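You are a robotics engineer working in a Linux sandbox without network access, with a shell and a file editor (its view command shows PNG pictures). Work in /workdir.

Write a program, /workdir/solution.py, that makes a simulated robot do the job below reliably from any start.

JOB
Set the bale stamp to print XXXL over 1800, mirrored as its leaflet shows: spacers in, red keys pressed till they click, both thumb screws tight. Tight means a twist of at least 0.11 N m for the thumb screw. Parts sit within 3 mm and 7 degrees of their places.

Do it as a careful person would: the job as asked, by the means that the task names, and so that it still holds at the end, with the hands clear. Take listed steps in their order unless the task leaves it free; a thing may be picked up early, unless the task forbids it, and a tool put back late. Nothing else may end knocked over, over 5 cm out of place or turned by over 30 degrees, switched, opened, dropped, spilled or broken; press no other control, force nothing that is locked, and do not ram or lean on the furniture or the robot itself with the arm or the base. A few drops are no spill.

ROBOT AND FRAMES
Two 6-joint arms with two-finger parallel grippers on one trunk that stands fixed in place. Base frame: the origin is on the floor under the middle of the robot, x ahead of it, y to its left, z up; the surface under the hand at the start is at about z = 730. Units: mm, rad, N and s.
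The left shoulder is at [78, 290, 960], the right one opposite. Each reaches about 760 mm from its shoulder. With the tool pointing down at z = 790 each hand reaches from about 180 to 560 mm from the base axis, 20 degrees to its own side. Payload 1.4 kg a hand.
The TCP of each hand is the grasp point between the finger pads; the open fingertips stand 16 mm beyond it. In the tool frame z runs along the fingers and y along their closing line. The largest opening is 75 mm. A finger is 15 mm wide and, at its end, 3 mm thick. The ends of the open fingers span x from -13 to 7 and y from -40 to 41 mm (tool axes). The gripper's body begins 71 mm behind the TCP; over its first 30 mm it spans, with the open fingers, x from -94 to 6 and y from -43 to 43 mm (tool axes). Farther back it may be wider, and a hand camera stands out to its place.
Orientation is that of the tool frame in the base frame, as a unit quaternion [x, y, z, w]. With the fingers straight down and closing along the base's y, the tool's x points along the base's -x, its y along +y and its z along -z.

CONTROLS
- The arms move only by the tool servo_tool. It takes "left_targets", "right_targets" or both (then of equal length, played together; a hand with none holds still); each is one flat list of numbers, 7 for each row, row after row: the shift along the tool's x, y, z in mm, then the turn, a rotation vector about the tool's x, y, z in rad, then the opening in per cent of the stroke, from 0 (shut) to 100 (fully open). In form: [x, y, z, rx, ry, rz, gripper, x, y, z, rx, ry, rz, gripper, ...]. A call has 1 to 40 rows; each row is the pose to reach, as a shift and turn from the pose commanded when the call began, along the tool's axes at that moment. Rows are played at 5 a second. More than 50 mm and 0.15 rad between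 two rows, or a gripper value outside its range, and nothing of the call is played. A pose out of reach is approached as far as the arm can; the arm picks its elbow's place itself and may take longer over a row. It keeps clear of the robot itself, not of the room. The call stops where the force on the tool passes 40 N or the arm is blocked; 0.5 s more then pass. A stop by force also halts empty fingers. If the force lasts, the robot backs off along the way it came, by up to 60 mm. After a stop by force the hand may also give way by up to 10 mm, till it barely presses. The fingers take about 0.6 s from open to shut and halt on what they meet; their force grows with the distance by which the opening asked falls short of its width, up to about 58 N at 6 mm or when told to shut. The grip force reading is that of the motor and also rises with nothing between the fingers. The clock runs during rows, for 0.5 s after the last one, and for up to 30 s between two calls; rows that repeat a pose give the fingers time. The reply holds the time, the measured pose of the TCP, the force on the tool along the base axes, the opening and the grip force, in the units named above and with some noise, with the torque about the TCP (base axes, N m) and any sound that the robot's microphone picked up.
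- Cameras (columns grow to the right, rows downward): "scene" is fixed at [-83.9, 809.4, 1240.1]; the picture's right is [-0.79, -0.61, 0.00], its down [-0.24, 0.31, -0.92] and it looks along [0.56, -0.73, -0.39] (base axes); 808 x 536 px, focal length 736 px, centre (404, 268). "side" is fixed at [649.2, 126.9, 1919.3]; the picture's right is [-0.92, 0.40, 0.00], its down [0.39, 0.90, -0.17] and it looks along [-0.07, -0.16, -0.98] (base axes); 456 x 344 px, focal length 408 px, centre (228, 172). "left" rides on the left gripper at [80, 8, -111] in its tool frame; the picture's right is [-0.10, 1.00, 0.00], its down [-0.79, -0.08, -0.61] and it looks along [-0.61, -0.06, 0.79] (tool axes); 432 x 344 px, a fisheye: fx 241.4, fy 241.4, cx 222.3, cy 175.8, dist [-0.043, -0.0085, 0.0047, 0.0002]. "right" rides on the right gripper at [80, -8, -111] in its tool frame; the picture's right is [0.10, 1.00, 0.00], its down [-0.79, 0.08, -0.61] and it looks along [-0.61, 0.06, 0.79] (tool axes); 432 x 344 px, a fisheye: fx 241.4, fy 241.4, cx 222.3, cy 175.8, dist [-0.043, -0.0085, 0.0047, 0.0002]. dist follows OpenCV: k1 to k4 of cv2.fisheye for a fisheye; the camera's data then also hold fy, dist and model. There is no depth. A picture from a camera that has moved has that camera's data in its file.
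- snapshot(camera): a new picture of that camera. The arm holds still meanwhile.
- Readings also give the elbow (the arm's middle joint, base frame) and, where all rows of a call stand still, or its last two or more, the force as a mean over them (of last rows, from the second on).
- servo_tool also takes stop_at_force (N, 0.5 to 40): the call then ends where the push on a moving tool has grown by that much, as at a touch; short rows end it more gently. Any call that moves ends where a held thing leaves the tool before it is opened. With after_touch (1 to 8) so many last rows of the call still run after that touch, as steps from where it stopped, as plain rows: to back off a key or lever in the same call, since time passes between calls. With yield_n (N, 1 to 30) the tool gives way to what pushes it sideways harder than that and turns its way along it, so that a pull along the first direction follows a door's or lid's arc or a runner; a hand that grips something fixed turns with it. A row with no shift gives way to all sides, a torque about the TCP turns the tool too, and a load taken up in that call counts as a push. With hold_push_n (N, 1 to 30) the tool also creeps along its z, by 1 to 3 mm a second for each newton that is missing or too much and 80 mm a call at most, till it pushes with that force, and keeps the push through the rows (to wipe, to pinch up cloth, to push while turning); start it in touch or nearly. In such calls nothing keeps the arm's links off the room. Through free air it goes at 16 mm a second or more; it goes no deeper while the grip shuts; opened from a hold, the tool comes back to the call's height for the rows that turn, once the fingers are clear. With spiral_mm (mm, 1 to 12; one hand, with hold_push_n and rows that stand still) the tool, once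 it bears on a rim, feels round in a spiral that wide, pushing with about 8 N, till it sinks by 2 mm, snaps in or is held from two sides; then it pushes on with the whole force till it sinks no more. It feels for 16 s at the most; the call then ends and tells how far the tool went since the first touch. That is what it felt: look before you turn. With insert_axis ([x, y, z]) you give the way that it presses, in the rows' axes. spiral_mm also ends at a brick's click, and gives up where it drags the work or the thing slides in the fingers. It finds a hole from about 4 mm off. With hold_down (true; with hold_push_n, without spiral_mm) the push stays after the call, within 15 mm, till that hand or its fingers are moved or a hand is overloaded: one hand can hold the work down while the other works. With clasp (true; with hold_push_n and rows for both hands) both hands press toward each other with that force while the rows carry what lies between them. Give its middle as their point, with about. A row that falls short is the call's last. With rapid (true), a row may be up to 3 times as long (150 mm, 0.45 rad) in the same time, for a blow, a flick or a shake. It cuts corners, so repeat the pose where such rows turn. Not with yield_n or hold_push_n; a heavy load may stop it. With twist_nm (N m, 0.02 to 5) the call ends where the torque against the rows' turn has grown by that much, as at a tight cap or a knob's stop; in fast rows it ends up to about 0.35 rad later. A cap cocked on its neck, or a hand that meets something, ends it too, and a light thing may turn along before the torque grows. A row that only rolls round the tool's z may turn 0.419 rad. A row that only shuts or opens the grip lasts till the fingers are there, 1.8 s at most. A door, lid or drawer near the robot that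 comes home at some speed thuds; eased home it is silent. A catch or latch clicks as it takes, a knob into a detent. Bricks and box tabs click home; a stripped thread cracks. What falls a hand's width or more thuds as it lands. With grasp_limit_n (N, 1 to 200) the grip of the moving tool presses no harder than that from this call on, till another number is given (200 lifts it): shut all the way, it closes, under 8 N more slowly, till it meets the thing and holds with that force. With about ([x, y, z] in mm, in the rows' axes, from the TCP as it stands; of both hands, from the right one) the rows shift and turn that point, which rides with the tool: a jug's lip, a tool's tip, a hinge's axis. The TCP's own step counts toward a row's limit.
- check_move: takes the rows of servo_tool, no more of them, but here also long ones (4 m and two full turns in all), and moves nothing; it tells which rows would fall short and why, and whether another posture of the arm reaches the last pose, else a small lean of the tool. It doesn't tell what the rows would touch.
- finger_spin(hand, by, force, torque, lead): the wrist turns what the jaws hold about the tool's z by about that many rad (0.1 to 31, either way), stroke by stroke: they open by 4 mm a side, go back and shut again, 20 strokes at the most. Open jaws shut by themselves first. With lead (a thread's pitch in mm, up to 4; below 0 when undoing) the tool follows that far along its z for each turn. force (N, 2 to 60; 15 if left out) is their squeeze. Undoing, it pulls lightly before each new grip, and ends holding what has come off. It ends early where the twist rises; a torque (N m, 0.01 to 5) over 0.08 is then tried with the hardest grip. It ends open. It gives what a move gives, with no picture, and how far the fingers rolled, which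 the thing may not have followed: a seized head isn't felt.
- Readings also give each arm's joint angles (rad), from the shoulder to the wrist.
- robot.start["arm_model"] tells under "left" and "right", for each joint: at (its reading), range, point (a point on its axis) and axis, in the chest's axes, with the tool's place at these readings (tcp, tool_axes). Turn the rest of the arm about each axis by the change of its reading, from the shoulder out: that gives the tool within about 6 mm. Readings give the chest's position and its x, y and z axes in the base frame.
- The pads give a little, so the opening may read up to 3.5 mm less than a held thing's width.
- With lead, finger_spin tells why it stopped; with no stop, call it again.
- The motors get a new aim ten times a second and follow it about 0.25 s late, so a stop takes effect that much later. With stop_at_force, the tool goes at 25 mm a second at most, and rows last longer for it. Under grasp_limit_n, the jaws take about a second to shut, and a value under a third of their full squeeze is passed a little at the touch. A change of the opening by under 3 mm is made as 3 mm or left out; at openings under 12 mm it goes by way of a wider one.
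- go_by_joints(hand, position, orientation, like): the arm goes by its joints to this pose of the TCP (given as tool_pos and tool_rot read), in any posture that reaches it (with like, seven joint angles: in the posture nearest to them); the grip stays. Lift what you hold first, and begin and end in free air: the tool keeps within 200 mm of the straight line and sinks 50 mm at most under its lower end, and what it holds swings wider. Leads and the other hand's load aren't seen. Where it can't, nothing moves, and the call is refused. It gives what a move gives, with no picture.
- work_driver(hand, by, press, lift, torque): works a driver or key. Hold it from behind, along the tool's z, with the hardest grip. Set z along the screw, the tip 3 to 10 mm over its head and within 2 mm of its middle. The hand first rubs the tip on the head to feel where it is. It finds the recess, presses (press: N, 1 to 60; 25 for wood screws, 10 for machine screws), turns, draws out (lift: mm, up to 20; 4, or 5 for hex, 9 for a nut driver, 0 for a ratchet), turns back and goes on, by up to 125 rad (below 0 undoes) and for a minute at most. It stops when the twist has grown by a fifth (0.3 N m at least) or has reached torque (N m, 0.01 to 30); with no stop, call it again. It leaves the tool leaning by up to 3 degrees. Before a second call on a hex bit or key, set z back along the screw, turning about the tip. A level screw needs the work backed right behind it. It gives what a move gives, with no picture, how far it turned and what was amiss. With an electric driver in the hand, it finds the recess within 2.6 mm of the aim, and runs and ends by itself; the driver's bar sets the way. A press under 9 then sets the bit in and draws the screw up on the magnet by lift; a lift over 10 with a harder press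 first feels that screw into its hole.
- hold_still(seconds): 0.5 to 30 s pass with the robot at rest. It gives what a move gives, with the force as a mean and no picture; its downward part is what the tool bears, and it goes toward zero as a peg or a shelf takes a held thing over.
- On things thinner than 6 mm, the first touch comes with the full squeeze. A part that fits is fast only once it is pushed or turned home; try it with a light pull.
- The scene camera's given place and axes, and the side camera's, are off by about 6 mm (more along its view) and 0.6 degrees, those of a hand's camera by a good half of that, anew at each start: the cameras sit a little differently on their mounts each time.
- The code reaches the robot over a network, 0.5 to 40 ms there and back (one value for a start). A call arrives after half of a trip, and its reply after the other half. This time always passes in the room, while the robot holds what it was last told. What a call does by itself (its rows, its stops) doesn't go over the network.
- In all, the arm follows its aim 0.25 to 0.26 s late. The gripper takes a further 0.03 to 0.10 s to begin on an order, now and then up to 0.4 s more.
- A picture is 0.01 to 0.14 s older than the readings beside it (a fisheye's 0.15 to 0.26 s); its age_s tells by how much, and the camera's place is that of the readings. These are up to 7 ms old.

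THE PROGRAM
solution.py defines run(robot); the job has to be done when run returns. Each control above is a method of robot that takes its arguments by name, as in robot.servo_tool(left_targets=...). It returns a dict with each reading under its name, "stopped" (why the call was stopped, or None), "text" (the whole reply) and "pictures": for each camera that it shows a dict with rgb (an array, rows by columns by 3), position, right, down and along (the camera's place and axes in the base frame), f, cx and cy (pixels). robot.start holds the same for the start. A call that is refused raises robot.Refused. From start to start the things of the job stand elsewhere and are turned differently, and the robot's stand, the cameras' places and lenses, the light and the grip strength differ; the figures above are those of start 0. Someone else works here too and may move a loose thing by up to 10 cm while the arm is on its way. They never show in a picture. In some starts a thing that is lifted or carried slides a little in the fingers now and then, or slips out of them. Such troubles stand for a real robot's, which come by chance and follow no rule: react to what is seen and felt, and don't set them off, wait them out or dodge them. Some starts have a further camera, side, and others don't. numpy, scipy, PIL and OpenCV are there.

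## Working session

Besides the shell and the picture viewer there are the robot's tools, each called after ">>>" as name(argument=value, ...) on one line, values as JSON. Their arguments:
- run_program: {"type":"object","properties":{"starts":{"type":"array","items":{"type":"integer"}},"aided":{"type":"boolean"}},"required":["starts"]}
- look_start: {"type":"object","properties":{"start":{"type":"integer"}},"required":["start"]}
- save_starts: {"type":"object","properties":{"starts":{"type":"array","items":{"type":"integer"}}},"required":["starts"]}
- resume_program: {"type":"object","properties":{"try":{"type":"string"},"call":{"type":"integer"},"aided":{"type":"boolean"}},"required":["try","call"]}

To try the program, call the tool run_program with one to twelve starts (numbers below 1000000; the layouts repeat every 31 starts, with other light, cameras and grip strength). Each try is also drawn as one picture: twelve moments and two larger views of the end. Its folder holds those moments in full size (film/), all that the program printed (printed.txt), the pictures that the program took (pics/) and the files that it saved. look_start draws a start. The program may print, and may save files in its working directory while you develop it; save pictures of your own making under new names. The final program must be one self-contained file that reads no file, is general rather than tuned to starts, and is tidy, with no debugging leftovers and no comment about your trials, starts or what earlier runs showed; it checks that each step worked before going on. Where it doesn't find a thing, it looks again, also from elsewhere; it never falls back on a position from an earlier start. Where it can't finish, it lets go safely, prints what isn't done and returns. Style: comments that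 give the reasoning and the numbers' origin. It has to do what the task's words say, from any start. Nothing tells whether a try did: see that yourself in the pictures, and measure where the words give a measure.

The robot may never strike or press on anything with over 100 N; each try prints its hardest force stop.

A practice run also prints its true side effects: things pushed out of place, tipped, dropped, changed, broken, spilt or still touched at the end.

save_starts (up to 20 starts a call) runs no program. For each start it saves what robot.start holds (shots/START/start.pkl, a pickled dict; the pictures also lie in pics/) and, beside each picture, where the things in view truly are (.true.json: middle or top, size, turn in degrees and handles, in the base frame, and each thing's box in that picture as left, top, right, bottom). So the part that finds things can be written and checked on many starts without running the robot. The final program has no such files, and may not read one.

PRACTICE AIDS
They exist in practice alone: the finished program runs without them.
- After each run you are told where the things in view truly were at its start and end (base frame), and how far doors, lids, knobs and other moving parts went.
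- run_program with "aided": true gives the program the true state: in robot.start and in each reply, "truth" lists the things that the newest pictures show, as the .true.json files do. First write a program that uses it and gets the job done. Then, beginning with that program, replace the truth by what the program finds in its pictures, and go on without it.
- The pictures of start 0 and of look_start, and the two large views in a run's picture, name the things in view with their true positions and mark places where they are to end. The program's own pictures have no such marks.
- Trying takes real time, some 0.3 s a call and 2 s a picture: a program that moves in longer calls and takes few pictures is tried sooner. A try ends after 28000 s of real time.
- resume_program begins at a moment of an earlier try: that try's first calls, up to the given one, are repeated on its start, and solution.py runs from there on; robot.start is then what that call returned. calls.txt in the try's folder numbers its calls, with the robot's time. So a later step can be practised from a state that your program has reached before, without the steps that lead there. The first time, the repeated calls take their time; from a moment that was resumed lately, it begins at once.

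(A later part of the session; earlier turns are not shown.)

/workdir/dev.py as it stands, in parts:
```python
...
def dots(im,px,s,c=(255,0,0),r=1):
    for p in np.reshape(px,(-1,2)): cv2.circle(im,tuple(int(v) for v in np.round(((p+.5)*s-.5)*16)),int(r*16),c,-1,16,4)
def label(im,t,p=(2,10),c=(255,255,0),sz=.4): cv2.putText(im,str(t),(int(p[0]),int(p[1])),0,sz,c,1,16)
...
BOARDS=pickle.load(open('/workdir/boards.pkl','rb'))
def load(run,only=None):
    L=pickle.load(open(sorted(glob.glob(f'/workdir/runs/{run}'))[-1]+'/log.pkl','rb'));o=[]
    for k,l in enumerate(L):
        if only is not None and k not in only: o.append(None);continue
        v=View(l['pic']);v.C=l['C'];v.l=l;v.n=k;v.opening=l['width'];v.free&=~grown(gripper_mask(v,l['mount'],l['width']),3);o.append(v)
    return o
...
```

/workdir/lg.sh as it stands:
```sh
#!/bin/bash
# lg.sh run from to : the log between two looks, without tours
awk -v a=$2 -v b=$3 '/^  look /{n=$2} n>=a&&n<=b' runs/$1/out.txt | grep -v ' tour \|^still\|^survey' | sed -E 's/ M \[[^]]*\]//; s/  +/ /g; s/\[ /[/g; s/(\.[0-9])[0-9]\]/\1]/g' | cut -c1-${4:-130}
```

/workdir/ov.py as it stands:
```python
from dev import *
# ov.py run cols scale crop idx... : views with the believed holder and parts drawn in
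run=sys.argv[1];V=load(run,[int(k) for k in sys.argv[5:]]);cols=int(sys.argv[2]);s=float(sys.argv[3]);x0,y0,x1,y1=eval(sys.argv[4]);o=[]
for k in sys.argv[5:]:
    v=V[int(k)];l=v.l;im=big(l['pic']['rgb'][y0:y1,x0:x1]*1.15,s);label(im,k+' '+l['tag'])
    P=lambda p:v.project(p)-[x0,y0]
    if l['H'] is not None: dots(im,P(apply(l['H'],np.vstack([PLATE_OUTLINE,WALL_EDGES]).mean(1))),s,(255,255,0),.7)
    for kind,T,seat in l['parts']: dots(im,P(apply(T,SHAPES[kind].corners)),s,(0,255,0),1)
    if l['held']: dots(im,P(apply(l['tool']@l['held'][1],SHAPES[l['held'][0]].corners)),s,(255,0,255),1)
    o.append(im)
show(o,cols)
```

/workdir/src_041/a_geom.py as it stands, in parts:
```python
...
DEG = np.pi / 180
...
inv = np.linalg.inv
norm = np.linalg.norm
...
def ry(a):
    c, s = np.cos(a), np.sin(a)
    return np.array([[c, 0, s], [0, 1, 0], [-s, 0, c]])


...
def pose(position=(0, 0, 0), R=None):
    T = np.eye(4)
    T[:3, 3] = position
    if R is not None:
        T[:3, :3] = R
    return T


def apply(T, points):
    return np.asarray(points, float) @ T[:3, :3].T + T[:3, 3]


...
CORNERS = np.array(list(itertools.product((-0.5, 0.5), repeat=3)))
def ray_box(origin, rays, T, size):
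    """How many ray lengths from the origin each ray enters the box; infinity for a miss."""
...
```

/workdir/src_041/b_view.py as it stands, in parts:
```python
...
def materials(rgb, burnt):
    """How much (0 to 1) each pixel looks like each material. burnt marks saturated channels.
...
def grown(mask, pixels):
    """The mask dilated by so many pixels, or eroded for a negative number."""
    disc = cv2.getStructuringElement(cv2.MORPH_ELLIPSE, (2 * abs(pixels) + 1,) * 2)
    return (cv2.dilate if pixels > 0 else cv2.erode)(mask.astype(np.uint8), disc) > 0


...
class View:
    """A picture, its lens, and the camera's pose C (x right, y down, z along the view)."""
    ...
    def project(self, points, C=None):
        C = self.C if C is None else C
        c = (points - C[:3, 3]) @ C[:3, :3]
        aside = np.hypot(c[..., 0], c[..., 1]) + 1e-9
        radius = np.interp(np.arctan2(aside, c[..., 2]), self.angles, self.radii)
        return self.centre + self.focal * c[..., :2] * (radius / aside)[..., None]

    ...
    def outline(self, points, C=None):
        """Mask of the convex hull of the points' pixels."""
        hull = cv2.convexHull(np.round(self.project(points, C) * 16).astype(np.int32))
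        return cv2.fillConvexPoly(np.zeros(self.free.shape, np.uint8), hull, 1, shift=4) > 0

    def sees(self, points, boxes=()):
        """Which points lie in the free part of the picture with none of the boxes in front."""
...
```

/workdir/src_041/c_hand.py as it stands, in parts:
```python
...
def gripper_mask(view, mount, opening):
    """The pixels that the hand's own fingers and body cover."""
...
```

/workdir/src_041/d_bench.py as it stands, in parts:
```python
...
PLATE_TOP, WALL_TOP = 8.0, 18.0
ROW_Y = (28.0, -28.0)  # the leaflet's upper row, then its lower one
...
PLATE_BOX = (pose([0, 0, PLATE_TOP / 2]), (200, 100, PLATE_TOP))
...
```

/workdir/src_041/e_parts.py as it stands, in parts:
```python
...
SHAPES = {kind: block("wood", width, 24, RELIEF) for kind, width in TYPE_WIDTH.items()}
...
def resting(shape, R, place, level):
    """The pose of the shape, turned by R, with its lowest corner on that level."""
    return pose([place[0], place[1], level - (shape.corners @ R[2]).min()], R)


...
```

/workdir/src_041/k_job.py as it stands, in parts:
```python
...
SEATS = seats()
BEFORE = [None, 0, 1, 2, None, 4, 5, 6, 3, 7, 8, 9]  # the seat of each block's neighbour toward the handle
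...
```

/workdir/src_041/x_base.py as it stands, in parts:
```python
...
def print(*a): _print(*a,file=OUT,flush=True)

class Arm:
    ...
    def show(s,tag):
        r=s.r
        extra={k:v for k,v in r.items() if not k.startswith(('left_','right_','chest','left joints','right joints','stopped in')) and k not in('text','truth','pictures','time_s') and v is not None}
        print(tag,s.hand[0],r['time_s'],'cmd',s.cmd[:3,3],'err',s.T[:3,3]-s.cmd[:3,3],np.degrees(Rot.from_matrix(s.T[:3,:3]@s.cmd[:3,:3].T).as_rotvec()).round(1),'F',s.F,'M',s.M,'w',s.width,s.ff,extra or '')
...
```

View /workdir/v/a.png

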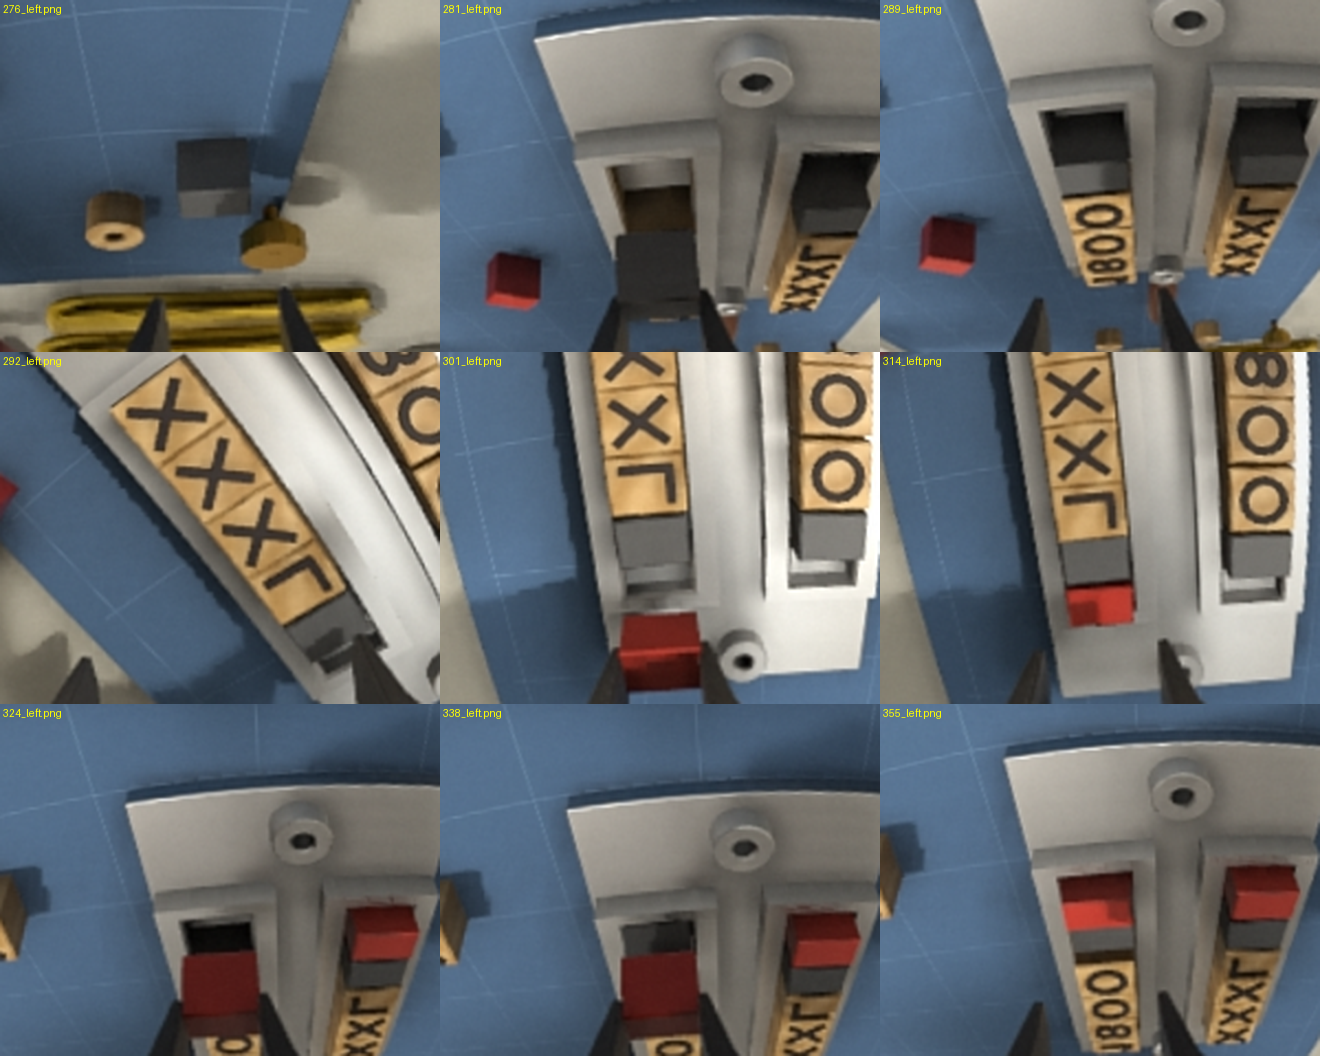

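```bash
cd /workdir && cat > t64.py <<'E'
from dev import *
# when did a seated spacer leave its upright height
for d in sorted(glob.glob('runs/0[23]*/log.pkl')):
    run=d.split('/')[1]
    if run[:3] not in('025','026','027','037'): continue
    L=pickle.load(open(d,'rb'));W=BOARDS[int(run.split('start')[1])%31];last={}
    for k,l in enumerate(L):
        for kind,T,seat in l['parts']:
            if seat in(8,9):
                for t in l['truth'] or []:
                    if t['name']=='spacer block' and norm(apply(inv(W),t['centre'])-T[:3,3])<14:
                        s=(t['centre'][2],t['size'][2])
                        if abs(s[0]-758.3)>1 and last.get(seat)!=s: print(run,k,l['tag'],seat,s,t['tilt'],l['held'] and l['held'][0])
                        last[seat]=s
E
python t64.py; cat src/f_arm.py
```

```text
027_start48 289 carry 8 (762.0, 21.0) 32 key
027_start48 334 carry 8 (762.0, 21.0) 38 key
027_start48 380 carry 8 (762.0, 21.0) 30 key
027_start83 245 carry 9 (763.0, 21.0) 140 key
037_start48 231 set_block 9 (756.0, 21.0) 90 None
# ======================================================================================
# An arm, calibrated by its own camera. All poses here are true poses in the board's frame.
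# ======================================================================================

class Trouble(Exception):
    """A step that did not work out; the caller may look again and retry."""


def tool_pose(position, heading, tilt=0.0):
    """A pose with a level closing line. heading is the way that the camera looks, and tilt
    swings the fingertips from straight down toward it."""
    return pose(position, rz(heading) @ ry(np.pi - tilt))


# What may be wrong with the readings: where the arm's root is (6), the joints' zeros (6),
# how much three joints sag under the arm's weight (3) and the camera's mount (6).
ERROR_SIGMA = np.r_[20, 20, 4, 0.008, 0.02, 0.03, [0.05] * 6, 0.008, 0.006, 0.005, MOUNT_SIGMA]
SAG = np.array([0.007, 0.017, 0.008])  # rad at full leverage, the mean of several calibrations
POSE_SCATTER = np.diag([0.5, 0.5, 0.5, 0.002, 0.002, 0.002]) ** 2  # what that model leaves over

# Friction leaves each joint up to 0.01 rad short of its aim, on the side that it came from.
# So a landing first wags the wrist by more than that and then comes in slowly; the shortfall
# is then nearly the same each time (LANDING_LAG, +-0.7 mm at the tool) and is aimed off for.
WAG = np.array([0.0, 0.0, 0.0, 0.025, 0.025, 0.025])
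LANDING_LAG = np.array([0.0, -0.005, -0.001, 0.009, 0.007, 0.008])
FRICTION = np.array([0.001, 0.005, 0.003, 0.009, 0.007, 0.008])  # each joint's lag in slow motion
ROW_MM, ROW_RAD = 40.0, 0.135  # a little under what servo_tool takes between two rows


class Arm:
    def __init__(self, robot, hand, board):
        self.robot, self.hand, self.other = robot, hand, None
        self.root = inv(board) @ pose(ARM_ROOT[hand])
        self.errors, self.doubt = np.zeros(21), np.eye(21)  # in units of ERROR_SIGMA
        self.sightings, self.fingers = {}, (np.zeros(6), np.zeros((6, 6)))
        self.local = np.eye(4)  # what the last view showed beyond the model, good near that pose
        self.lag = LANDING_LAG.copy()
        self.sounds = ""
        self.failures = []  # the tool's poses in grips that did not hold
        self.read(robot.start)
        self.aim, self.exact = forward(hand, self.q), False  # the commanded pose in the base frame
        self.goal, self.lead = self.q, np.zeros(6)  # the readings wanted, and the aim beyond them
        self.opening = STROKE
        self.part, self.held = None, None  # what is in the fingers, and its pose in the tool frame

    # ---- The model of the readings' errors ----

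    def base(self, errors):
        own = nudged(np.eye(4), errors[:6] * ERROR_SIGMA[:6])
        return self.root @ own @ pose(-ARM_ROOT[self.hand])

    @property
    def true_root(self):
        return apply(self.base(self.errors), ARM_ROOT[self.hand])

    @staticmethod
    def offsets(q, errors):
        e = errors * ERROR_SIGMA
        shoulder, pitch, lean = (SAG + e[12:15]) * [np.sin(q[1]), np.sin(q[1:4].sum()), np.cos(q[4])]
        return e[6:12] + [0, shoulder, 0, pitch, lean, 0]

    def tool_at(self, q, errors=None):
        errors = self.errors if errors is None else errors
        return self.base(errors) @ forward(self.hand, q + self.offsets(q, errors))

    def mount(self, errors=None):
        return nudged(MOUNT[self.hand], (self.errors if errors is None else errors)[15:] * MOUNT_SIGMA)

    def camera_at(self, q, errors):
        return self.tool_at(q, errors) @ self.mount(errors)

    @property
    def tool(self):
        return self.local @ self.tool_at(self.q)

    def expected_camera(self, q):
        """The camera's pose by the readings q, and its covariance."""
        C = self.camera_at(q, self.errors)
        J = slopes(lambda e: gap(C, self.camera_at(q, e)), self.errors)
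        return C, J @ self.doubt @ J.T + POSE_SCATTER

    def learn(self, view):
        """Refits the errors to the located views: the first ones, which are far apart, and
        the latest ones, which are near the present work."""
        information = inv(inv(view.information + 1e-5 * inv(POSE_SCATTER)) + POSE_SCATTER)
        self.sightings[view.number] = (view.q, view.C, np.linalg.cholesky(information).T)
        sightings = list(self.sightings.values())
        del sightings[10:-14]

        def residual(e):
            return np.concatenate([W @ gap(self.camera_at(q, e), C) for q, C, W in sightings]
                                  + [self.fingers[1] @ (e[15:] - self.fingers[0])])

        if len(sightings) < 8:
            self.errors, _ = solve(residual, self.errors, 2, robust=100)
        self.errors, information = solve(residual, self.errors, 2, robust=4)
        self.doubt = inv(information + np.eye(21))
        self.local = view.C @ inv(self.camera_at(view.q, self.errors))

    def joints_for(self, T):
        """The readings at which the tool truly is at T."""
        q = inverse(self.hand, inv(self.local @ self.base(self.errors)) @ T)
        return q - self.offsets(q - self.offsets(q, self.errors), self.errors)

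    def ease(self, T):
        """How far (rad) poses keep the joints from their ends; below 0 they are out of reach.

        Within 0.3 rad of a straight elbow the arm no longer follows small steps.
        """
        T = inv(self.base(self.errors)) @ T
        q = inverse(self.hand, T)
        read = q - (self.errors * ERROR_SIGMA)[6:12]
        return np.min([np.minimum(read - JOINT_LOW, JOINT_HIGH - read).min(-1) - 0.07,
                       np.minimum(q[..., 2], read[..., 2]) - ELBOW_STRAIGHT - 0.3,
                       camera_room(self.hand, T, q) / 100], 0)

    # ---- Moving ----

    def read(self, reply):
        self.reply = reply
        self.q = np.delete(reply[f"{self.hand}_joint angles"], 2)
        self.width = reply[f"{self.hand}_gripper_width"]
        self.sounds += str(reply.get("heard") or "")

    @property
    def latched(self):
        """Whether a catch has snapped in since sounds was cleared, and not popped out again."""
        return self.sounds.rfind("snap") > self.sounds.rfind("pop")

    def synchronise(self):
        """Makes the commanded pose known exactly, as the rows count from it. In free air only."""
        aim = forward(self.hand, self.q)
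        try:
            self.read(self.robot.go_by_joints(
                hand=self.hand, position=aim[:3, 3].tolist(),
                orientation=Rotation.from_matrix(aim[:3, :3]).as_quat().tolist(),
                like=np.insert(self.q, 2, 0).tolist()))
        except self.robot.Refused:
            say("REFUSED", traceback.format_exc()[-200:])  # DEV
            return  # it is tried again before the next move
        self.aim, self.exact = aim, True

    def play(self, joints, opening=None, **options):
        """Plays rows of joint readings, with rows put in where a step is too long."""
        if opening is not None:
            self.opening = min(opening, STROKE)
        aims, last = [], inverse(self.hand, self.aim)
        for q in joints:
            step = gap(forward(self.hand, last), forward(self.hand, q))
            count = int(max(norm(step[:3]) / ROW_MM, norm(step[3:]) / ROW_RAD)) + 1
            aims += [forward(self.hand, p) for p in np.linspace(last, q, count + 1)[1:]]
            last = q
        while aims:
            rows, start = [], inv(self.aim)
            # A call ends before its turn nears pi, where a rotation vector flips.
            while aims and len(rows) < 40 and not (rows and norm(rows[-1][3:6]) > 2.8):
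                self.aim = aims.pop(0)
                rows.append(np.r_[gap(np.eye(4), start @ self.aim), 100 * self.opening / STROKE])
            self.read(self.robot.servo_tool(
                **{f"{self.hand}_targets": np.ravel(rows).tolist()}, **options))
            if self.reply["stopped"]:
                aims = []
                for arm in (self, self.other):  # a stop sets both commands to the measured poses
                    arm.read(self.reply)
                    arm.aim, arm.exact = forward(arm.hand, arm.q), False
            elif np.abs(inverse(self.hand, self.aim) - self.q).max() > 0.4:
                aims = []  # the arm has been left behind, and more rows would only wind it up
                say("left behind", self.reply["text"][-300:])  # DEV
                self.synchronise()
        if self.part and (self.width < 8 or "left the tool" in str(self.reply["stopped"])):
            self.part = None
            raise Trouble("a part slipped out of the fingers")
        return not self.reply["stopped"]

    def line(self, A, B, step=25.0):
        """Joint readings along the straight way from pose A (left out) to pose B."""
        way = gap(A, B)
        count = int(max(norm(way[:3]) / step, norm(way[3:]) / 0.12)) + 1
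        return [self.joints_for(nudged(A, way * k / count)) for k in range(1, count + 1)]

    def swing(self, A, B):
        """Joint readings from A to B, easing in and out, never lower than the straight line,
        and far enough out for the camera to pass the upper arm."""
        first, last = self.joints_for(A), self.joints_for(B)
        count = int(max(norm(gap(A, B)[:3]) / 30, np.abs(last - first).max() / 0.13)) + 1
        joints = []
        for share in np.arange(1, count + 1) / count:
            share -= 0.08 * np.sin(2 * np.pi * share)
            q = first + (last - first) * share
            here = self.local @ self.tool_at(q)
            dip = np.interp(share, (0, 1), (A[2, 3], B[2, 3])) - here[2, 3]
            crowding = max(-camera_room(self.hand, forward(self.hand, q), q), 0)
            outward = unit((here[:3, 3] - self.root[:3, 3]) * [1, 1, 0])
            here = shifted(here, max(dip, 0) * UP + 1.5 * crowding * outward)
            joints.append(self.joints_for(here) if crowding or self.ease(here) > 0 else q)
        return joints

    def move(self, T, step=25.0, **options):
        """Goes straight to T, to within the 2 or 3 mm that friction leaves."""
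        joints = self.line(self.tool, T, step)
        return self.play(joints + joints[-1:], **options)

    def land(self, T, height=12.0, way=None, free=True, **options):
        """Comes down on T from that height, to about a millimetre, after the rows of way.

        A landing in free air also teaches the lag. Returns by how much the tool is off."""
        top, low = shifted(T, height * UP), shifted(T, min(height, 12) * UP)
        wagged = pose(top[:3, 3], (self.local @ self.tool_at(self.joints_for(top) + WAG))[:3, :3])
        joints = (self.line(self.tool, top) if way is None else way)[:-1]
        joints += [self.joints_for(nudged(wagged, gap(wagged, top) * k)) for k in (0, 0, 0.5, 1)]
        joints += self.line(top, low, 8) if height > 12 else []
        joints += [self.joints_for(shifted(T, h * UP)) for h in (9, 6, 4, 2, 0, 0) if h < height]
        self.goal, self.lead = joints[-1], -self.lag
        if self.play([q + self.lead for q in joints], **options) and free:
            self.lag += 0.15 * np.clip(self.q - joints[-1], -0.015, 0.015)
        return self.tool[:3, 3] - T[:3, 3]

    def glide(self, poses, **options):
        """Goes on from a landing through closely spaced poses, aiming off for the friction."""
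        joints = []
        for q in map(self.joints_for, poses):
            self.goal, self.lead = q, np.clip(self.lead + 2 * (q - self.goal), -FRICTION, FRICTION)
            joints.append(q + self.lead)
        return self.play(joints + joints[-1:], **options)

    def relax(self):
        """Aims the joints at where they are, or the hand would spring on as the fingers open."""
        self.play([self.q] * 2)

    def grip(self, opening, rows=3, **options):
        return self.play([inverse(self.hand, self.aim)] * rows, opening, **options)
```

```bash
cd /workdir && for r in runs/037_*; do echo -n "${r#runs/037_}: "; awk '/^transfer/{k=($2=="key" && /True/); if(k){match($0,/tilt -?[0-9]+/); printf " [%s]", substr($0,RSTART+5,RLENGTH-5)}} k&&/^  in /{printf " in"} k&&/^  press/{printf " p%s",$2} k&&/snap/{printf " SNAP"} /^TROUBLE/&&k{printf " T"} /^stands spacer/{printf " (%s %s)",$3,$4}' $r/out.txt; echo; done; ./lg.sh 037_start48 229 232 170
```

```text
start114:  (0.56 0.64) (0.53 0.65) (0.56 0.55) [25] in SNAP p15 [0] in SNAP p12
start48:  (0.46 0.51) (0.45 0.47) [-36] in SNAP p15 T T T T T T T T T
start62:  (0.55 0.64) (0.55 0.42) (0.53 0.61) [12] in SNAP p15 [25] in SNAP p12
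start63:  (0.49 0.58) (0.56 0.57) [0] in SNAP p12 [0] in SNAP p15
start71:  (0.41 0.42) (0.47 0.63) (0.49 0.45) [0] in SNAP p15 [0] in SNAP p3
start77:  (0.54 0.55) (0.62 0.60) [12] in SNAP p21 [12] in SNAP p12
start78:  (0.61 0.69) (0.55 0.66) (0.53 0.47) [38] in in SNAP p24 [0] in SNAP p12
start79:  (0.51 0.54) (0.51 0.50) [-36] in SNAP p24 T T T T T T T T T T T T T T T
start84:  (0.50 0.57) (0.53 0.54) [0] in SNAP p15 [50] in SNAP p15
start85:  (0.44 0.56) (0.54 0.57) (0.58 0.65) [25] in SNAP p18 [12] in SNAP p12
start89:  (0.56 0.53) (0.40 0.46) [25] in SNAP p12 [12] in SNAP p18
start90:  (0.54 0.52) (0.34 0.48) (0.43 0.43) [12] in SNAP p18 [0] in SNAP p18
 look 229 l take [-0.04 -0.1 0.0] 0.74 0.82 [27.48 28.96 -1.4] 
refit [-1.08 -0.2 0. 0. 0. -0. ] 0.59
 shut l 1945.6 at [-46.61 124.92 32.8] F [2.0, 0.0, 5.8] w 20.8
 look 230 l carry [-0.08 -0.82 0.6] 0.70 0.74 [27.32 29.25 -1.3] 
in hand [-1.75 0.25 0.3]
 in [-8.12 -0.59 2. ] l 1953.2 at [-16.91 1.86 44.0] F [-0.4, 0.2, 0.9] w 20.8
 slid [-0.15 -2.02 1.0] 6 0.0 l 1956.0 at [-8.49 0.29 43.1] F [-0.6, 2.9, 1.0] w 20.8
 down [-2.87 -1.46 -0.9] l 1957.1 at [-11.28 0.79 41.2 ] F [1.2, -0.4, 7.0] w 20.8
 look 231 l set_block [-0.08 -0.81 -0.0] 0.67 0.81 [27.26 29.15 -1.4] 
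stands spacer 0.45 0.47
step at call 614
 look 232 l over_holder [-0.85 -0.01 -0.0] 0.45 0.73 [27.59 29.03 -1.3] 
stands X 0.92
stands X 0.93
stands X 0.94
stands L 0.93
transfer key [90. -178.95 0.7] [0. 0. 1.] left 0.96 True tilt -36 [-20.03 58.32 18.7] [0. 0. 1.]
```

```bash
cd /workdir && python ov.py 037_start48 4 1.8 120,10,320,180 229 230 231 232; sed -n 1,45p src/d_bench.py
```

```text
# ======================================================================================
# The bench. The arms' readings are off by several degrees, far more than the fits allow,
# so all work is done in the frame of the blue board, whose printed grid tells each picture
# where it was taken from: origin in the middle of its top, x to the right, y away from the
# robot, z up. The holder's frame is alike, with x toward its handle. The sizes were
# measured in hand pictures against the grid.
# ======================================================================================

BOARD_HALF = np.array([320.0, 165.0])
TABLE_HEIGHT, TABLE_Z = 730.0, -10.0  # the table's top in the base frame, and in the board's
BOARD_BOX = (pose(TABLE_Z / 2 * UP), (*2 * BOARD_HALF, -TABLE_Z))
BOARD_OUTLINE = cut(rectangle(-320, 320, -165, 165, 0), 20, trim=4)
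GRID = np.vstack([cut([(x, -150, 0), (x, 150, 0)], 25, False) for x in range(-300, 301, 50)]
                 + [cut([(-300, y, 0), (300, y, 0)], 25, False) for y in range(-150, 151, 50)])

PLATE_TOP, WALL_TOP = 8.0, 18.0
ROW_Y = (28.0, -28.0)  # the leaflet's upper row, then its lower one
CHANNEL_HALF = np.array([55.0, 11.3])
FRAME_HALF = np.array([61.3, 20.0])
BOSS_X, BOSS_RADIUS = (-86.0, 86.0), 8.5
PLATE_BOX = (pose([0, 0, PLATE_TOP / 2]), (200, 100, PLATE_TOP))
HANDLE_BOX = (pose([139, 0, 9]), (78, 18, 18))
HOLDER_BOXES = ([PLATE_BOX, HANDLE_BOX]
                + [(pose([0, y, WALL_TOP / 2]), (*2 * FRAME_HALF, WALL_TOP)) for y in ROW_Y]
                + [(pose([x, 0, WALL_TOP / 2]), (17, 17, WALL_TOP)) for x in BOSS_X])
PLATE_OUTLINE = cut(rectangle(-100, 100, -50, 50, PLATE_TOP), 8, trim=2)
# Beside the channels the plate is only a shaded ledge, whose edge does not show truly.
PLATE_OUTLINE = PLATE_OUTLINE[np.abs(PLATE_OUTLINE[:, :, 0]).min(1) > FRAME_HALF[0]]
# The channels' inner edges are left out: their chamfers shine differently from each side.
WALL_EDGES = np.vstack(
    [cut(rectangle(-FRAME_HALF[0], FRAME_HALF[0], y - FRAME_HALF[1], y + FRAME_HALF[1], WALL_TOP),
         8, trim=2) for y in ROW_Y]
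    + [cut(circle((x, 0, WALL_TOP), BOSS_RADIUS, 14), 8) for x in BOSS_X])


def level_points(xs, ys, z=0.0):
    x, y = np.meshgrid(xs, ys)
    return np.stack([x, y, np.full(x.shape, float(z))], -1)


def on_board(points, inset=0.0):
    return (np.abs(np.asarray(points)[..., :2]) < BOARD_HALF - inset).all(-1)


def holder_boxes(holder):
```

View /workdir/v/a.png

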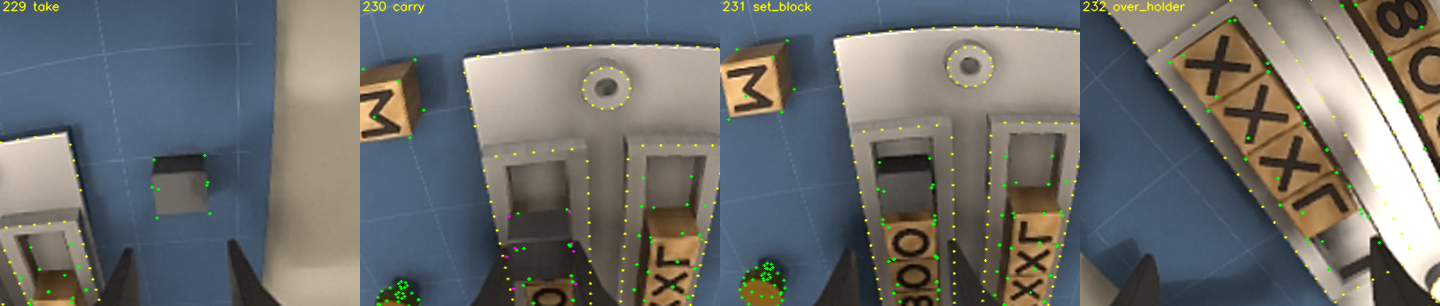

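```bash
cd /workdir && cat > t65.py <<'E'
from dev import *
# labelled views of seated spacers, and of empty spacer seats
D=[]
for d in sorted(glob.glob('runs/0[23]*/log.pkl')):
    run=d.split('/')[1]
    if run[:3] not in('025','026','027','028','037'): continue
    L=pickle.load(open(d,'rb'));W=BOARDS[int(run.split('start')[1])%31]
    for k,l in enumerate(L):
        seats={s for _,_,s in l['parts']}
        for seat in (8,9):
            if l['H'] is None or seat+2 in seats or BEFORE[seat] not in seats: continue
            T=l['H']@SEATS[seat].T
            if norm(l['C'][:3,3]-T[:3,3])>300: continue
            v=View(l['pic']);v.C=l['C'];v.free&=~grown(gripper_mask(v,l['mount'],l['width']),2)
            if l['held']: v.free&=~grown(v.outline(apply(l['held'][1],SHAPES[l['held'][0]].corners),l['mount']),4)
            if v.sees(apply(T,CORNERS*[16,22,21])).mean()<.7: continue
            lab='missing'
            for t in l['truth'] or []:
                if t['name']=='spacer block' and norm(apply(inv(W),t['centre'])-T[:3,3])<18:
                    z=t['centre'][2];lab='up' if z in(758,759) else 'lying' if z==756 else 'lean'
            if not any('type' in t['name'] and 'holder' not in t['name'] and norm(apply(inv(W),t['centre'])-T[:3,3])<25 for t in l['truth'] or []): continue
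            D.append(dict(run=run,k=k,seat=seat,lab=lab,believed=seat in seats,l={a:b for a,b in l.items() if a!='truth'},free=v.free))
pickle.dump(D,open('spacers.pkl','wb'))
import collections;print(collections.Counter((d['lab'],d['believed'],d['l']['tag']) for d in D))
print([(d['run'],d['k'],d['seat'],d['lab']) for d in D if d['lab'] in('lying','lean') or (d['lab']=='missing' and d['believed'])])
E
python t65.py
```

```text
Counter({('missing', False, 'carry'): 325, ('up', True, 'tour'): 308, ('up', True, 'carry'): 257, ('missing', False, 'set_block'): 245, ('missing', False, 'tour'): 177, ('up', True, 'set_block'): 172, ('up', True, 'over_holder'): 158, ('missing', False, 'take'): 114, ('up', True, 'take'): 101, ('up', True, 'release'): 45, ('missing', False, 'study'): 43, ('missing', False, 'release'): 41, ('lean', False, 'tour'): 33, ('lying', True, 'tour'): 26, ('missing', False, 'put_down'): 24, ('up', True, 'visit'): 22, ('missing', False, 'visit'): 17, ('up', True, 'put_down'): 13, ('lean', False, 'visit'): 11, ('up', False, 'tour'): 11, ('missing', False, 'over_holder'): 10, ('lean', False, 'take'): 10, ('lean', True, 'tour'): 6, ('lean', True, 'carry'): 5, ('lean', False, 'carry'): 4, ('lean', False, 'release'): 4, ('up', False, 'carry'): 4, ('up', False, 'release'): 4, ('missing', True, 'carry'): 4, ('up', False, 'visit'): 3, ('up', False, 'take'): 3, ('missing', True, 'release'): 2, ('missing', True, 'take'): 2, ('lying', True, 'set_block'): 2, ('lean', True, 'release'): 1, ('lean', True, 'over_holder'): 1, ('lean', True, 'take'): 1, ('missing', True, 'set_block'): 1, ('missing', True, 'over_holder'): 1, ('lying', True, 'over_holder'): 1, ('lying', True, 'carry'): 1})
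[('027_start48', 289, 8, 'lean'), ('027_start48', 290, 8, 'lean'), ('027_start48', 291, 8, 'lean'), ('027_start48', 292, 8, 'lean'), ('027_start48', 293, 8, 'lean'), ('027_start48', 299, 8, 'lean'), ('027_start48', 300, 8, 'lean'), ('027_start48', 305, 8, 'lean'), ('027_start48', 306, 8, 'lean'), ('027_start48', 336, 8, 'lean'), ('027_start48', 337, 8, 'lean'), ('027_start48', 338, 8, 'lean'), ('027_start48', 344, 8, 'lean'), ('027_start48', 345, 8, 'lean'), ('027_start48', 350, 8, 'lean'), ('027_start48', 351, 8, 'lean'), ('027_start48', 352, 8, 'lean'), ('027_start48', 357, 8, 'lean'), ('027_start48', 358, 8, 'lean'), ('027_start48', 365, 8, 'lean'), ('027_start48', 380, 8, 'lean'), ('027_start48', 381, 8, 'lean'), ('027_start48', 382, 8, 'lean'), ('027_start48', 383, 8, 'lean'), ('027_start48', 384, 8, 'lean'), ('027_start48', 385, 8, 'lean'), ('027_start48', 390, 8, 'lean'), ('027_start48', 397, 8, 'lean'), ('027_start48', 402, 8, 'lean'), ('027_start48', 403, 8, 'lean'), ('027_start48', 410, 8, 'lean'), ('027_start48', 411, 8, 'lean'), ('027_start48', 415, 8, 'lean'), ('027_start48', 416, 8, 'lean'), ('027_start48', 423, 8, 'lean'), ('027_start48', 424, 8, 'lean'), ('027_start48', 429, 8, 'lean'), ('027_start48', 430, 8, 'lean'), ('027_start48', 431, 8, 'lean'), ('027_start48', 437, 8, 'lean'), ('027_start48', 442, 8, 'lean'), ('027_start48', 444, 8, 'lean'), ('027_start48', 451, 8, 'lean'), ('027_start48', 452, 8, 'lean'), ('027_start48', 457, 8, 'lean'), ('027_start48', 458, 8, 'lean'), ('027_start48', 460, 8, 'lean'), ('027_start48', 465, 8, 'lean'), ('027_start48', 466, 8, 'lean'), ('027_start48', 471, 8, 'lean'), ('027_start48', 472, 8, 'lean'), ('027_start83', 247, 9, 'lean'), ('027_start83', 248, 9, 'lean'), ('027_start83', 249, 9, 'lean'), ('027_start83', 255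, 9, 'lean'), ('027_start83', 256, 9, 'lean'), ('027_start83', 261, 9, 'lean'), ('027_start83', 262, 9, 'lean'), ('027_start83', 263, 9, 'lean'), ('027_start83', 269, 9, 'lean'), ('027_start83', 275, 9, 'lean'), ('027_start83', 276, 9, 'lean'), ('027_start83', 277, 9, 'lean'), ('027_start83', 283, 9, 'lean'), ('027_start83', 284, 9, 'lean'), ('027_start83', 289, 9, 'lean'), ('027_start83', 290, 9, 'lean'), ('027_start83', 291, 9, 'lean'), ('027_start83', 297, 9, 'lean'), ('027_start83', 303, 9, 'lean'), ('027_start83', 304, 9, 'lean'), ('027_start83', 305, 9, 'lean'), ('027_start83', 306, 9, 'lean'), ('027_start83', 311, 9, 'lean'), ('027_start83', 317, 9, 'lean'), ('027_start83', 318, 9, 'lean'), ('037_start48', 224, 8, 'missing'), ('037_start48', 225, 8, 'missing'), ('037_start48', 226, 8, 'missing'), ('037_start48', 227, 8, 'missing'), ('037_start48', 228, 8, 'missing'), ('037_start48', 229, 8, 'missing'), ('037_start48', 230, 8, 'missing'), ('037_start48', 231, 8, 'missing'), ('037_start48', 231, 9, 'lying'), ('037_start48', 232, 8, 'missing'), ('037_start48', 232, 9, 'lying'), ('037_start48', 234, 8, 'missing'), ('037_start48', 234, 9, 'lying'), ('037_start48', 235, 9, 'lying'), ('037_start48', 236, 9, 'lying'), ('037_start48', 242, 9, 'lying'), ('037_start48', 249, 9, 'lying'), ('037_start48', 250, 9, 'lying'), ('037_start48', 255, 9, 'lying'), ('037_start48', 256, 9, 'lying'), ('037_start48', 262, 9, 'lying'), ('037_start48', 268, 9, 'lying'), ('037_start48', 275, 9, 'lying'), ('037_start48', 276, 9, 'lying'), ('037_start48', 281, 9, 'lying'), ('037_start48', 282, 9, 'lying'), ('037_start48', 288, 9, 'lying'), ('037_start48', 294, 9, 'lying'), ('037_start48', 301, 9, 'lying'), ('037_start48', 302, 9, 'lying'), ('037_start48', 307, 9, 'lying'), ('037_start48', 308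, 9, 'lying'), ('037_start48', 314, 9, 'lying'), ('037_start48', 320, 9, 'lying'), ('037_start48', 327, 9, 'lying'), ('037_start48', 328, 9, 'lying'), ('037_start48', 333, 9, 'lying'), ('037_start48', 334, 9, 'lying'), ('037_start48', 340, 9, 'lying'), ('037_start48', 346, 9, 'lying')]
```

```bash
cd /workdir && grep -n -A14 '^def ray_box' src/*.py | cut -d- -f3- ; grep -n -A6 '^def box_distance' src/*.py | cut -d- -f3-; sed -n 215,300p src/e_parts.py
```

```text
src/a_geom.py:105:def ray_box(origin, rays, T, size):
    """How many ray lengths from the origin each ray enters the box; infinity for a miss."""
    o = apply(inv(T), origin)
    d = rays @ T[:3, :3] + 1e-12
    a, b = (-0.5 * np.asarray(size) - o) / d, (0.5 * np.asarray(size) - o) / d
    near, far = np.minimum(a, b).max(-1), np.maximum(a, b).min(-1)
    return np.where((near < far) & (near > 0), near, np.inf)


def box_distance(points, T, size):
    """Signed distance of points from a box (negative inside it)."""
    d = np.abs((points - T[:3, 3]) @ T[:3, :3]) - 0.5 * np.asarray(size)
    return norm(np.maximum(d, 0), axis=-1) + np.minimum(d.max(-1), 0)


src/a_geom.py:114:def box_distance(points, T, size):
    """Signed distance of points from a box (negative inside it)."""
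    d = np.abs((points - T[:3, 3]) @ T[:3, :3]) - 0.5 * np.asarray(size)
    return norm(np.maximum(d, 0), axis=-1) + np.minimum(d.max(-1), 0)


def slopes(function, x):
                      for strength, seen, place in zip(spot[peaks], count[peaks], points[peaks])]
    return sorted(blobs, key=lambda blob: -blob[0])


def best_views(views, place, boxes, count=5):
    seeing = [view for view in views if view.sees(place + (CORNERS + UP / 2) * [12, 12, 6], boxes).mean() > 0.6]
    return sorted(seeing, key=lambda view: norm(view.C[:3, 3] - place))[:count]


def fit_blob(views, rests, place, levels, boxes):
    """The part, in one of the rests and on one of the levels, that best explains the views."""
    fits = []
    for (kind, tilt), level in itertools.product(rests, levels):
        shape = SHAPES[kind]
        yaws = np.arange(0, 360 if shape.round else 180, 360 if shape.round and tilt % 180 == 0 else 15)
        seeds = [resting(shape, rz(yaw * DEG) @ ry(tilt * DEG), place[:2] + shift, level)
                 for yaw in yaws for shift in itertools.product((-3, 0, 3), repeat=2)]
        fits.append(Part(kind, *evolve(lambda poses: rating(views, shape, poses, boxes),
                                       np.array(seeds), SLIDING, (1, 0.6, 0.35, 0.15), 60)))
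    return max(fits, key=BY_SCORE)


def fit_leaning(views, material, place, boxes, solids):
    """Like fit_blob, for a part that may lean on something in any pose, but not sink into the
    solids. With twice as many unknowns it fits anything a little better, hence the handicap."""
    def rate(shape, poses):
        points = np.swapaxes(poses[:, :3, :3] @ shape.points[::3].T + poses[:, :3, 3:], 1, 2)
        sunk = -np.min([box_distance(points, *solid).min(1) for solid in solids], 0)
        return rating(views, shape, poses, boxes) - 0.04 * np.maximum(sunk, 1)

    rng = np.random.default_rng(0)
    seeds = np.array([pose(place + rng.normal(size=3) * [2, 2, 4], R)
                      for R in Rotation.from_quat(rng.normal(size=(1500, 4))).as_matrix()])
    fits = [Part(kind, *evolve(functools.partial(rate, SHAPES[kind]), seeds, TUMBLING,
                               (1.5, 1.5, 1, 1, 0.7, 0.5, 0.3, 0.2), 200))
            for kind in dict(RESTS[material]) if kind != "stand"]
    return max(fits, key=BY_SCORE)


# The strokes of the mirrored signs, in mm on the type's face; they are 2.4 mm wide.
RING = circle((0, 0, 0), 1, 16)[[*range(16), 0], :2]
STROKES = {"X": [[(-6, -6.8), (6, 6.8)], [(-6, 6.8), (6, -6.8)]],
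           "L": [[(5, 6.8), (5, -6.8), (-5, -6.8)]],
           "1": [[(-1.9, -6.8), (-1.9, 6.8), (3.5, 3.4)]],
           "7": [[(4.6, 6.8), (-4.6, 6.8), (1.5, -6.8)]],
           "M": [[(-7.6, -6.8), (-7.6, 6.8), (0, -1.2), (7.6, 6.8), (7.6, -6.8)]],
           "0": [RING * 6.75],
           "8": [RING * [4.8, 3.4] + [0, y] for y in (-3.4, 3.4)]}


def sign_template(kind):
    """The sign at 2 pixels a mm, as a camera blurs it, with zero mean and unit deviation."""
    canvas = np.ones((240, 240), np.float32)
    cv2.polylines(canvas, [np.round(np.array(s) * 10 + 119.5).astype(np.int32) for s in STROKES[kind]],
                  False, 0, 24)
    half = min(TYPE_WIDTH[kind] - 3, 18)
    template = blurred(canvas, 9)[2::5, 2::5][24 - 18:24 + 18, 24 - half:24 + half]
    return (template - template.mean()) / template.std()


# By sign and quarter turn; turns that look the same are left out.
TEMPLATES = {(kind, quarters): np.rot90(sign_template(kind), -quarters).copy()
             for kind in STROKES for quarters in range({"0": 1, "8": 2, "X": 2}.get(kind, 4))}


def read_face(views, face, boxes):
    """How well the face at that pose (z outward) shows each sign in each of four turns, as
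    {(kind, quarter turns): correlation}, and how finely it was seen, in pixels a mm."""
    steps = np.arange(-11.75, 12, 0.5)
    points = apply(face, level_points(steps, steps))
    scores, total, finest = dict.fromkeys(TEMPLATES, 0.0), 1e-9, 0.0
    for view in views:
        toward = view.C[:3, 3] - face[:3, 3]
        fineness = view.focal[0] * (toward @ face[:3, 2]) / (toward @ toward)
        seen = view.sees(points, boxes).astype(np.float32)
        if fineness < 0.25 or seen[10:-10, 10:-10].mean() < 0.7:
            continue
        weight = (fineness * seen[10:-10, 10:-10].mean()) ** 4
        total, finest = total + weight, max(finest, weight**0.25)
        patch = sample(view.rgb[..., 0], view.project(points), cv2.INTER_CUBIC)
        patch = (patch / np.average(patch[8:-8, 8:-8] + 1, weights=seen[8:-8, 8:-8]) - 1) * seen
        for sign, template in TEMPLATES.items():
            even = np.full(template.shape, 1 / template.size, np.float32)
            product, mean, square = (cv2.matchTemplate(*pair, cv2.TM_CCORR) for pair in (
                (patch, template * even), (patch, even), (patch**2, even)))
            # The grain of bare wood varies by under a tenth; that much is not a sign.
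```

```bash
cd /workdir && cat > t66.py <<'E'
from dev import *
from multiprocessing import Pool
D=pickle.load(open('spacers.pkl','rb'))
def faces(view,rays,T,size):
    depth=ray_box(view.C[:3,3],rays,T,size)
    hit=apply(inv(T),view.C[:3,3]+np.minimum(depth,999)[:,None]*rays)
    return depth,np.abs(hit/size).argmax(1)
def blotch(view,region,boxes,poses,tol=.25):
    rows,cols=np.nonzero(view.outline(region)&view.free)
    rays=view.rays(np.c_[cols,rows]);wood=view.materials['wood'][rows,cols]
    shade=np.log(view.grey[rows,cols]+8);shade=np.where(wood>.5,6.5,shade)
    depths,axes=np.array([faces(view,rays,*b) for b in boxes]).transpose(1,0,2)
    front=depths.argmin(0);behind=3+3*front+axes[front,np.arange(len(rays))].astype(int);depth0=depths.min(0)
    out=[]
    for T in poses:
        depth,axis=faces(view,rays,T,SHAPES['spacer'].size)
        lab=np.where(depth<depth0,axis,behind);c=0
        for k in np.unique(lab):
            s=shade[lab==k];m=np.median(s)
            if k<3: m=min(m,np.log(130))
            c+=np.minimum(np.abs(s-m)/tol,1).sum()
        out.append(c/len(rays))
    return np.array(out)
def scene(d):
    l=d['l'];H=l['H'];y=ROW_Y[d['seat']-8]
    v=View(l['pic']);v.C=l['C'];v.free=d['free']
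    walls=[(pose([0,y+s*15.65,9]),(122.6,8.7,18)) for s in(-1,1)]+[(pose([-58.15,y,9]),(6.3,22.6,18)),PLATE_BOX]
    boxes=[(H@T,s) for T,s in walls]+[(T@pose([0,0,-1]),SHAPES[k].size-[0,0,2]) for k,T,s in l['parts'] if s is not None and s<8]
    return v,H,y,boxes
def one(d):
    v,H,y,boxes=scene(d);S=SEATS[d['seat']].T
    region=apply(H@S,CORNERS*[32,22,21]+[-6,0,0]);shape=SHAPES['spacer'];res=[];best=[]
    for pitches,xs,zs in(((0,),np.arange(-9,2,.7),(0,)),((90,),np.arange(-13,0,.7),(0,)),((15,30,45,60,75),np.arange(-14,0,1.),(0,1.5))):
        P=[H@resting(shape,ry(-p*DEG),S[:3,3]+[x,0,0],PLATE_TOP+z) for p in pitches for x in xs for z in zs]
        c=blotch(v,region,boxes,P);res.append(c.min());best.append(P[c.argmin()])
    res.append(blotch(v,region,boxes,[pose([0,0,-99])])[0])
    return res,apply(inv(H@S),v.C[:3,3]),best
if __name__=='__main__':
    D=[d for d in D if not d['l']['held']]
    R=Pool(os.cpu_count()).map(one,D);pickle.dump((D,R),open('spacers_r.pkl','wb'))
    r=np.array([x[0] for x in R]);e=np.array([x[1] for x in R]);lab=np.array([d['lab'] for d in D]);dist=norm(e,axis=1);u=e[:,0]/dist
    for name,m in(('open end',u<-.3),('above',abs(u)<=.3),('row side',u>.3)):
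        for near in(1,0):
            for L in('up','lying','lean','missing'):
                s=m&(lab==L)&((dist<225)==near)
                if s.any(): print(name,near,L,s.sum(),*[np.percentile(r[s,k]-r[s,0],(0,5,50,95,100)) for k in(1,2,3)])
E
nproc; time python t66.py
```

```text
2
open end 1 up 86 [-0.06  0.    0.09  0.17  0.24] [-0.02 -0.01  0.02  0.07  0.08] [0.09 0.13 0.19 0.32 0.35]
open end 1 lying 1 [-0.07 -0.07 -0.07 -0.07 -0.07] [-0.06 -0.06 -0.06 -0.06 -0.06] [0.16 0.16 0.16 0.16 0.16]
open end 1 lean 4 [-0.02 -0.02 -0.01  0.    0.  ] [-0.04 -0.04 -0.01  0.    0.  ] [0.05 0.05 0.1  0.15 0.15]
open end 1 missing 163 [-0.21 -0.14 -0.06 -0.    0.04] [-0.21 -0.15 -0.08 -0.03 -0.02] [-0.58 -0.39 -0.14 -0.01  0.04]
open end 0 up 96 [-0.05 -0.    0.09  0.17  0.19] [-0.01  0.    0.02  0.06  0.06] [0.12 0.16 0.25 0.31 0.34]
open end 0 lying 4 [-0.09 -0.09 -0.09 -0.08 -0.08] [-0.09 -0.09 -0.07 -0.07 -0.07] [0.15 0.16 0.17 0.19 0.19]
open end 0 lean 10 [-0.08 -0.07 -0.04  0.03  0.04] [-0.08 -0.07 -0.03  0.    0.  ] [-0.04 -0.03  0.19  0.28  0.28]
open end 0 missing 79 [-0.19 -0.12 -0.06 -0.02  0.02] [-0.13 -0.12 -0.08 -0.02 -0.02] [-0.49 -0.36 -0.11 -0.03 -0.03]
above 1 up 217 [-0.03 -0.    0.05  0.09  0.13] [-0.05 -0.02  0.02  0.06  0.12] [-0.03  0.05  0.17  0.33  0.56]
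above 1 lying 1 [0.01 0.01 0.01 0.01 0.01] [0. 0. 0. 0. 0.] [0.17 0.17 0.17 0.17 0.17]
above 1 lean 24 [-0.08 -0.05 -0.01  0.03  0.04] [-0.12 -0.1  -0.03  0.02  0.02] [-0.03 -0.    0.07  0.19  0.21]
above 1 missing 96 [-0.08 -0.04  0.01  0.05  0.08] [-0.14 -0.05  0.01  0.06  0.09] [-0.31 -0.27 -0.17  0.01  0.05]
above 0 up 164 [0.01 0.03 0.06 0.1  0.11] [-0.02 -0.    0.03  0.06  0.1 ] [0.07 0.1  0.2  0.32 0.43]
above 0 lying 18 [-0.06 -0.06 -0.04 -0.02 -0.02] [-0.02 -0.02 -0.01 -0.   -0.  ] [0.08 0.08 0.09 0.1  0.1 ]
above 0 lean 19 [-0.08 -0.08 -0.02  0.05  0.06] [-0.14 -0.12 -0.02  0.04  0.04] [-0.02 -0.01  0.07  0.19  0.28]
above 0 missing 140 [-0.1  -0.04 -0.    0.02  0.09] [-0.07 -0.03 -0.    0.03  0.04] [-0.28 -0.23 -0.07  0.03  0.04]
row side 1 up 190 [-0.04 -0.01  0.02  0.05  0.1 ] [-0.08 -0.03  0.    0.05  0.06] [-0.02  0.    0.08  0.15  0.17]
row side 1 lying 1 [-0.02 -0.02 -0.02 -0.02 -0.02] [-0.01 -0.01 -0.01 -0.01 -0.01] [0.05 0.05 0.05 0.05 0.05]
row side 1 lean 3 [-0.05 -0.04 -0.01  0.    0.  ] [-0.12 -0.11 -0.01 -0.   -0.  ] [-0.05 -0.05  0.01  0.03  0.03]
row side 1 missing 124 [-0.05 -0.03 -0.01  0.01  0.02] [-0.03 -0.01  0.    0.03  0.04] [-0.27 -0.24 -0.14  0.01  0.04]
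row side 0 up 87 [-0.01 -0.01  0.02  0.06  0.06] [-0.01 -0.01  0.01  0.05  0.05] [0.01 0.03 0.09 0.16 0.17]
row side 0 lying 4 [-0.02 -0.02 -0.02 -0.01 -0.01] [-0. -0.  0.  0.  0.] [0.07 0.07 0.08 0.08 0.08]
row side 0 lean 7 [-0.01 -0.01 -0.    0.01  0.01] [-0.01 -0.01 -0.    0.    0.  ] [-0.18 -0.15 -0.01  0.09  0.11]
row side 0 missing 75 [-0.03 -0.03 -0.01  0.    0.06] [-0.05 -0.04  0.    0.02  0.02] [-0.16 -0.16 -0.09 -0.    0.01]
real	2m39.362s
user	4m44.813s
sys	0m21.132s
```

```bash
cd /workdir && cat > t67.py <<'E'
from t66 import *
D,R=pickle.load(open('spacers_r.pkl','rb'));o=[]
c=[(r[0][1]-r[0][0],i) for i,(d,r) in enumerate(zip(D,R)) if d['lab']=='up' and r[1][0]/norm(r[1])<-.3]
for m,i in sorted(c)[:12]:
    d=D[i];v,H,y,b=scene(d);p=v.project((H@SEATS[d['seat']].T)[:3,3]).astype(int)-35;p=p.clip(0)
    im=big(v.rgb[p[1]:p[1]+70,p[0]:p[0]+70]*1.2,3.3)
    dots(im,v.project(apply(R[i][2][0],SHAPES['spacer'].corners))-p,3.3,(0,255,0));dots(im,v.project(apply(R[i][2][1],SHAPES['spacer'].corners))-p,3.3)
    label(im,'%s %d %.2f'%(d['run'],d['k'],m));o.append(im)
show(o,6)
E
python t67.py
```

```text
(no output)
```

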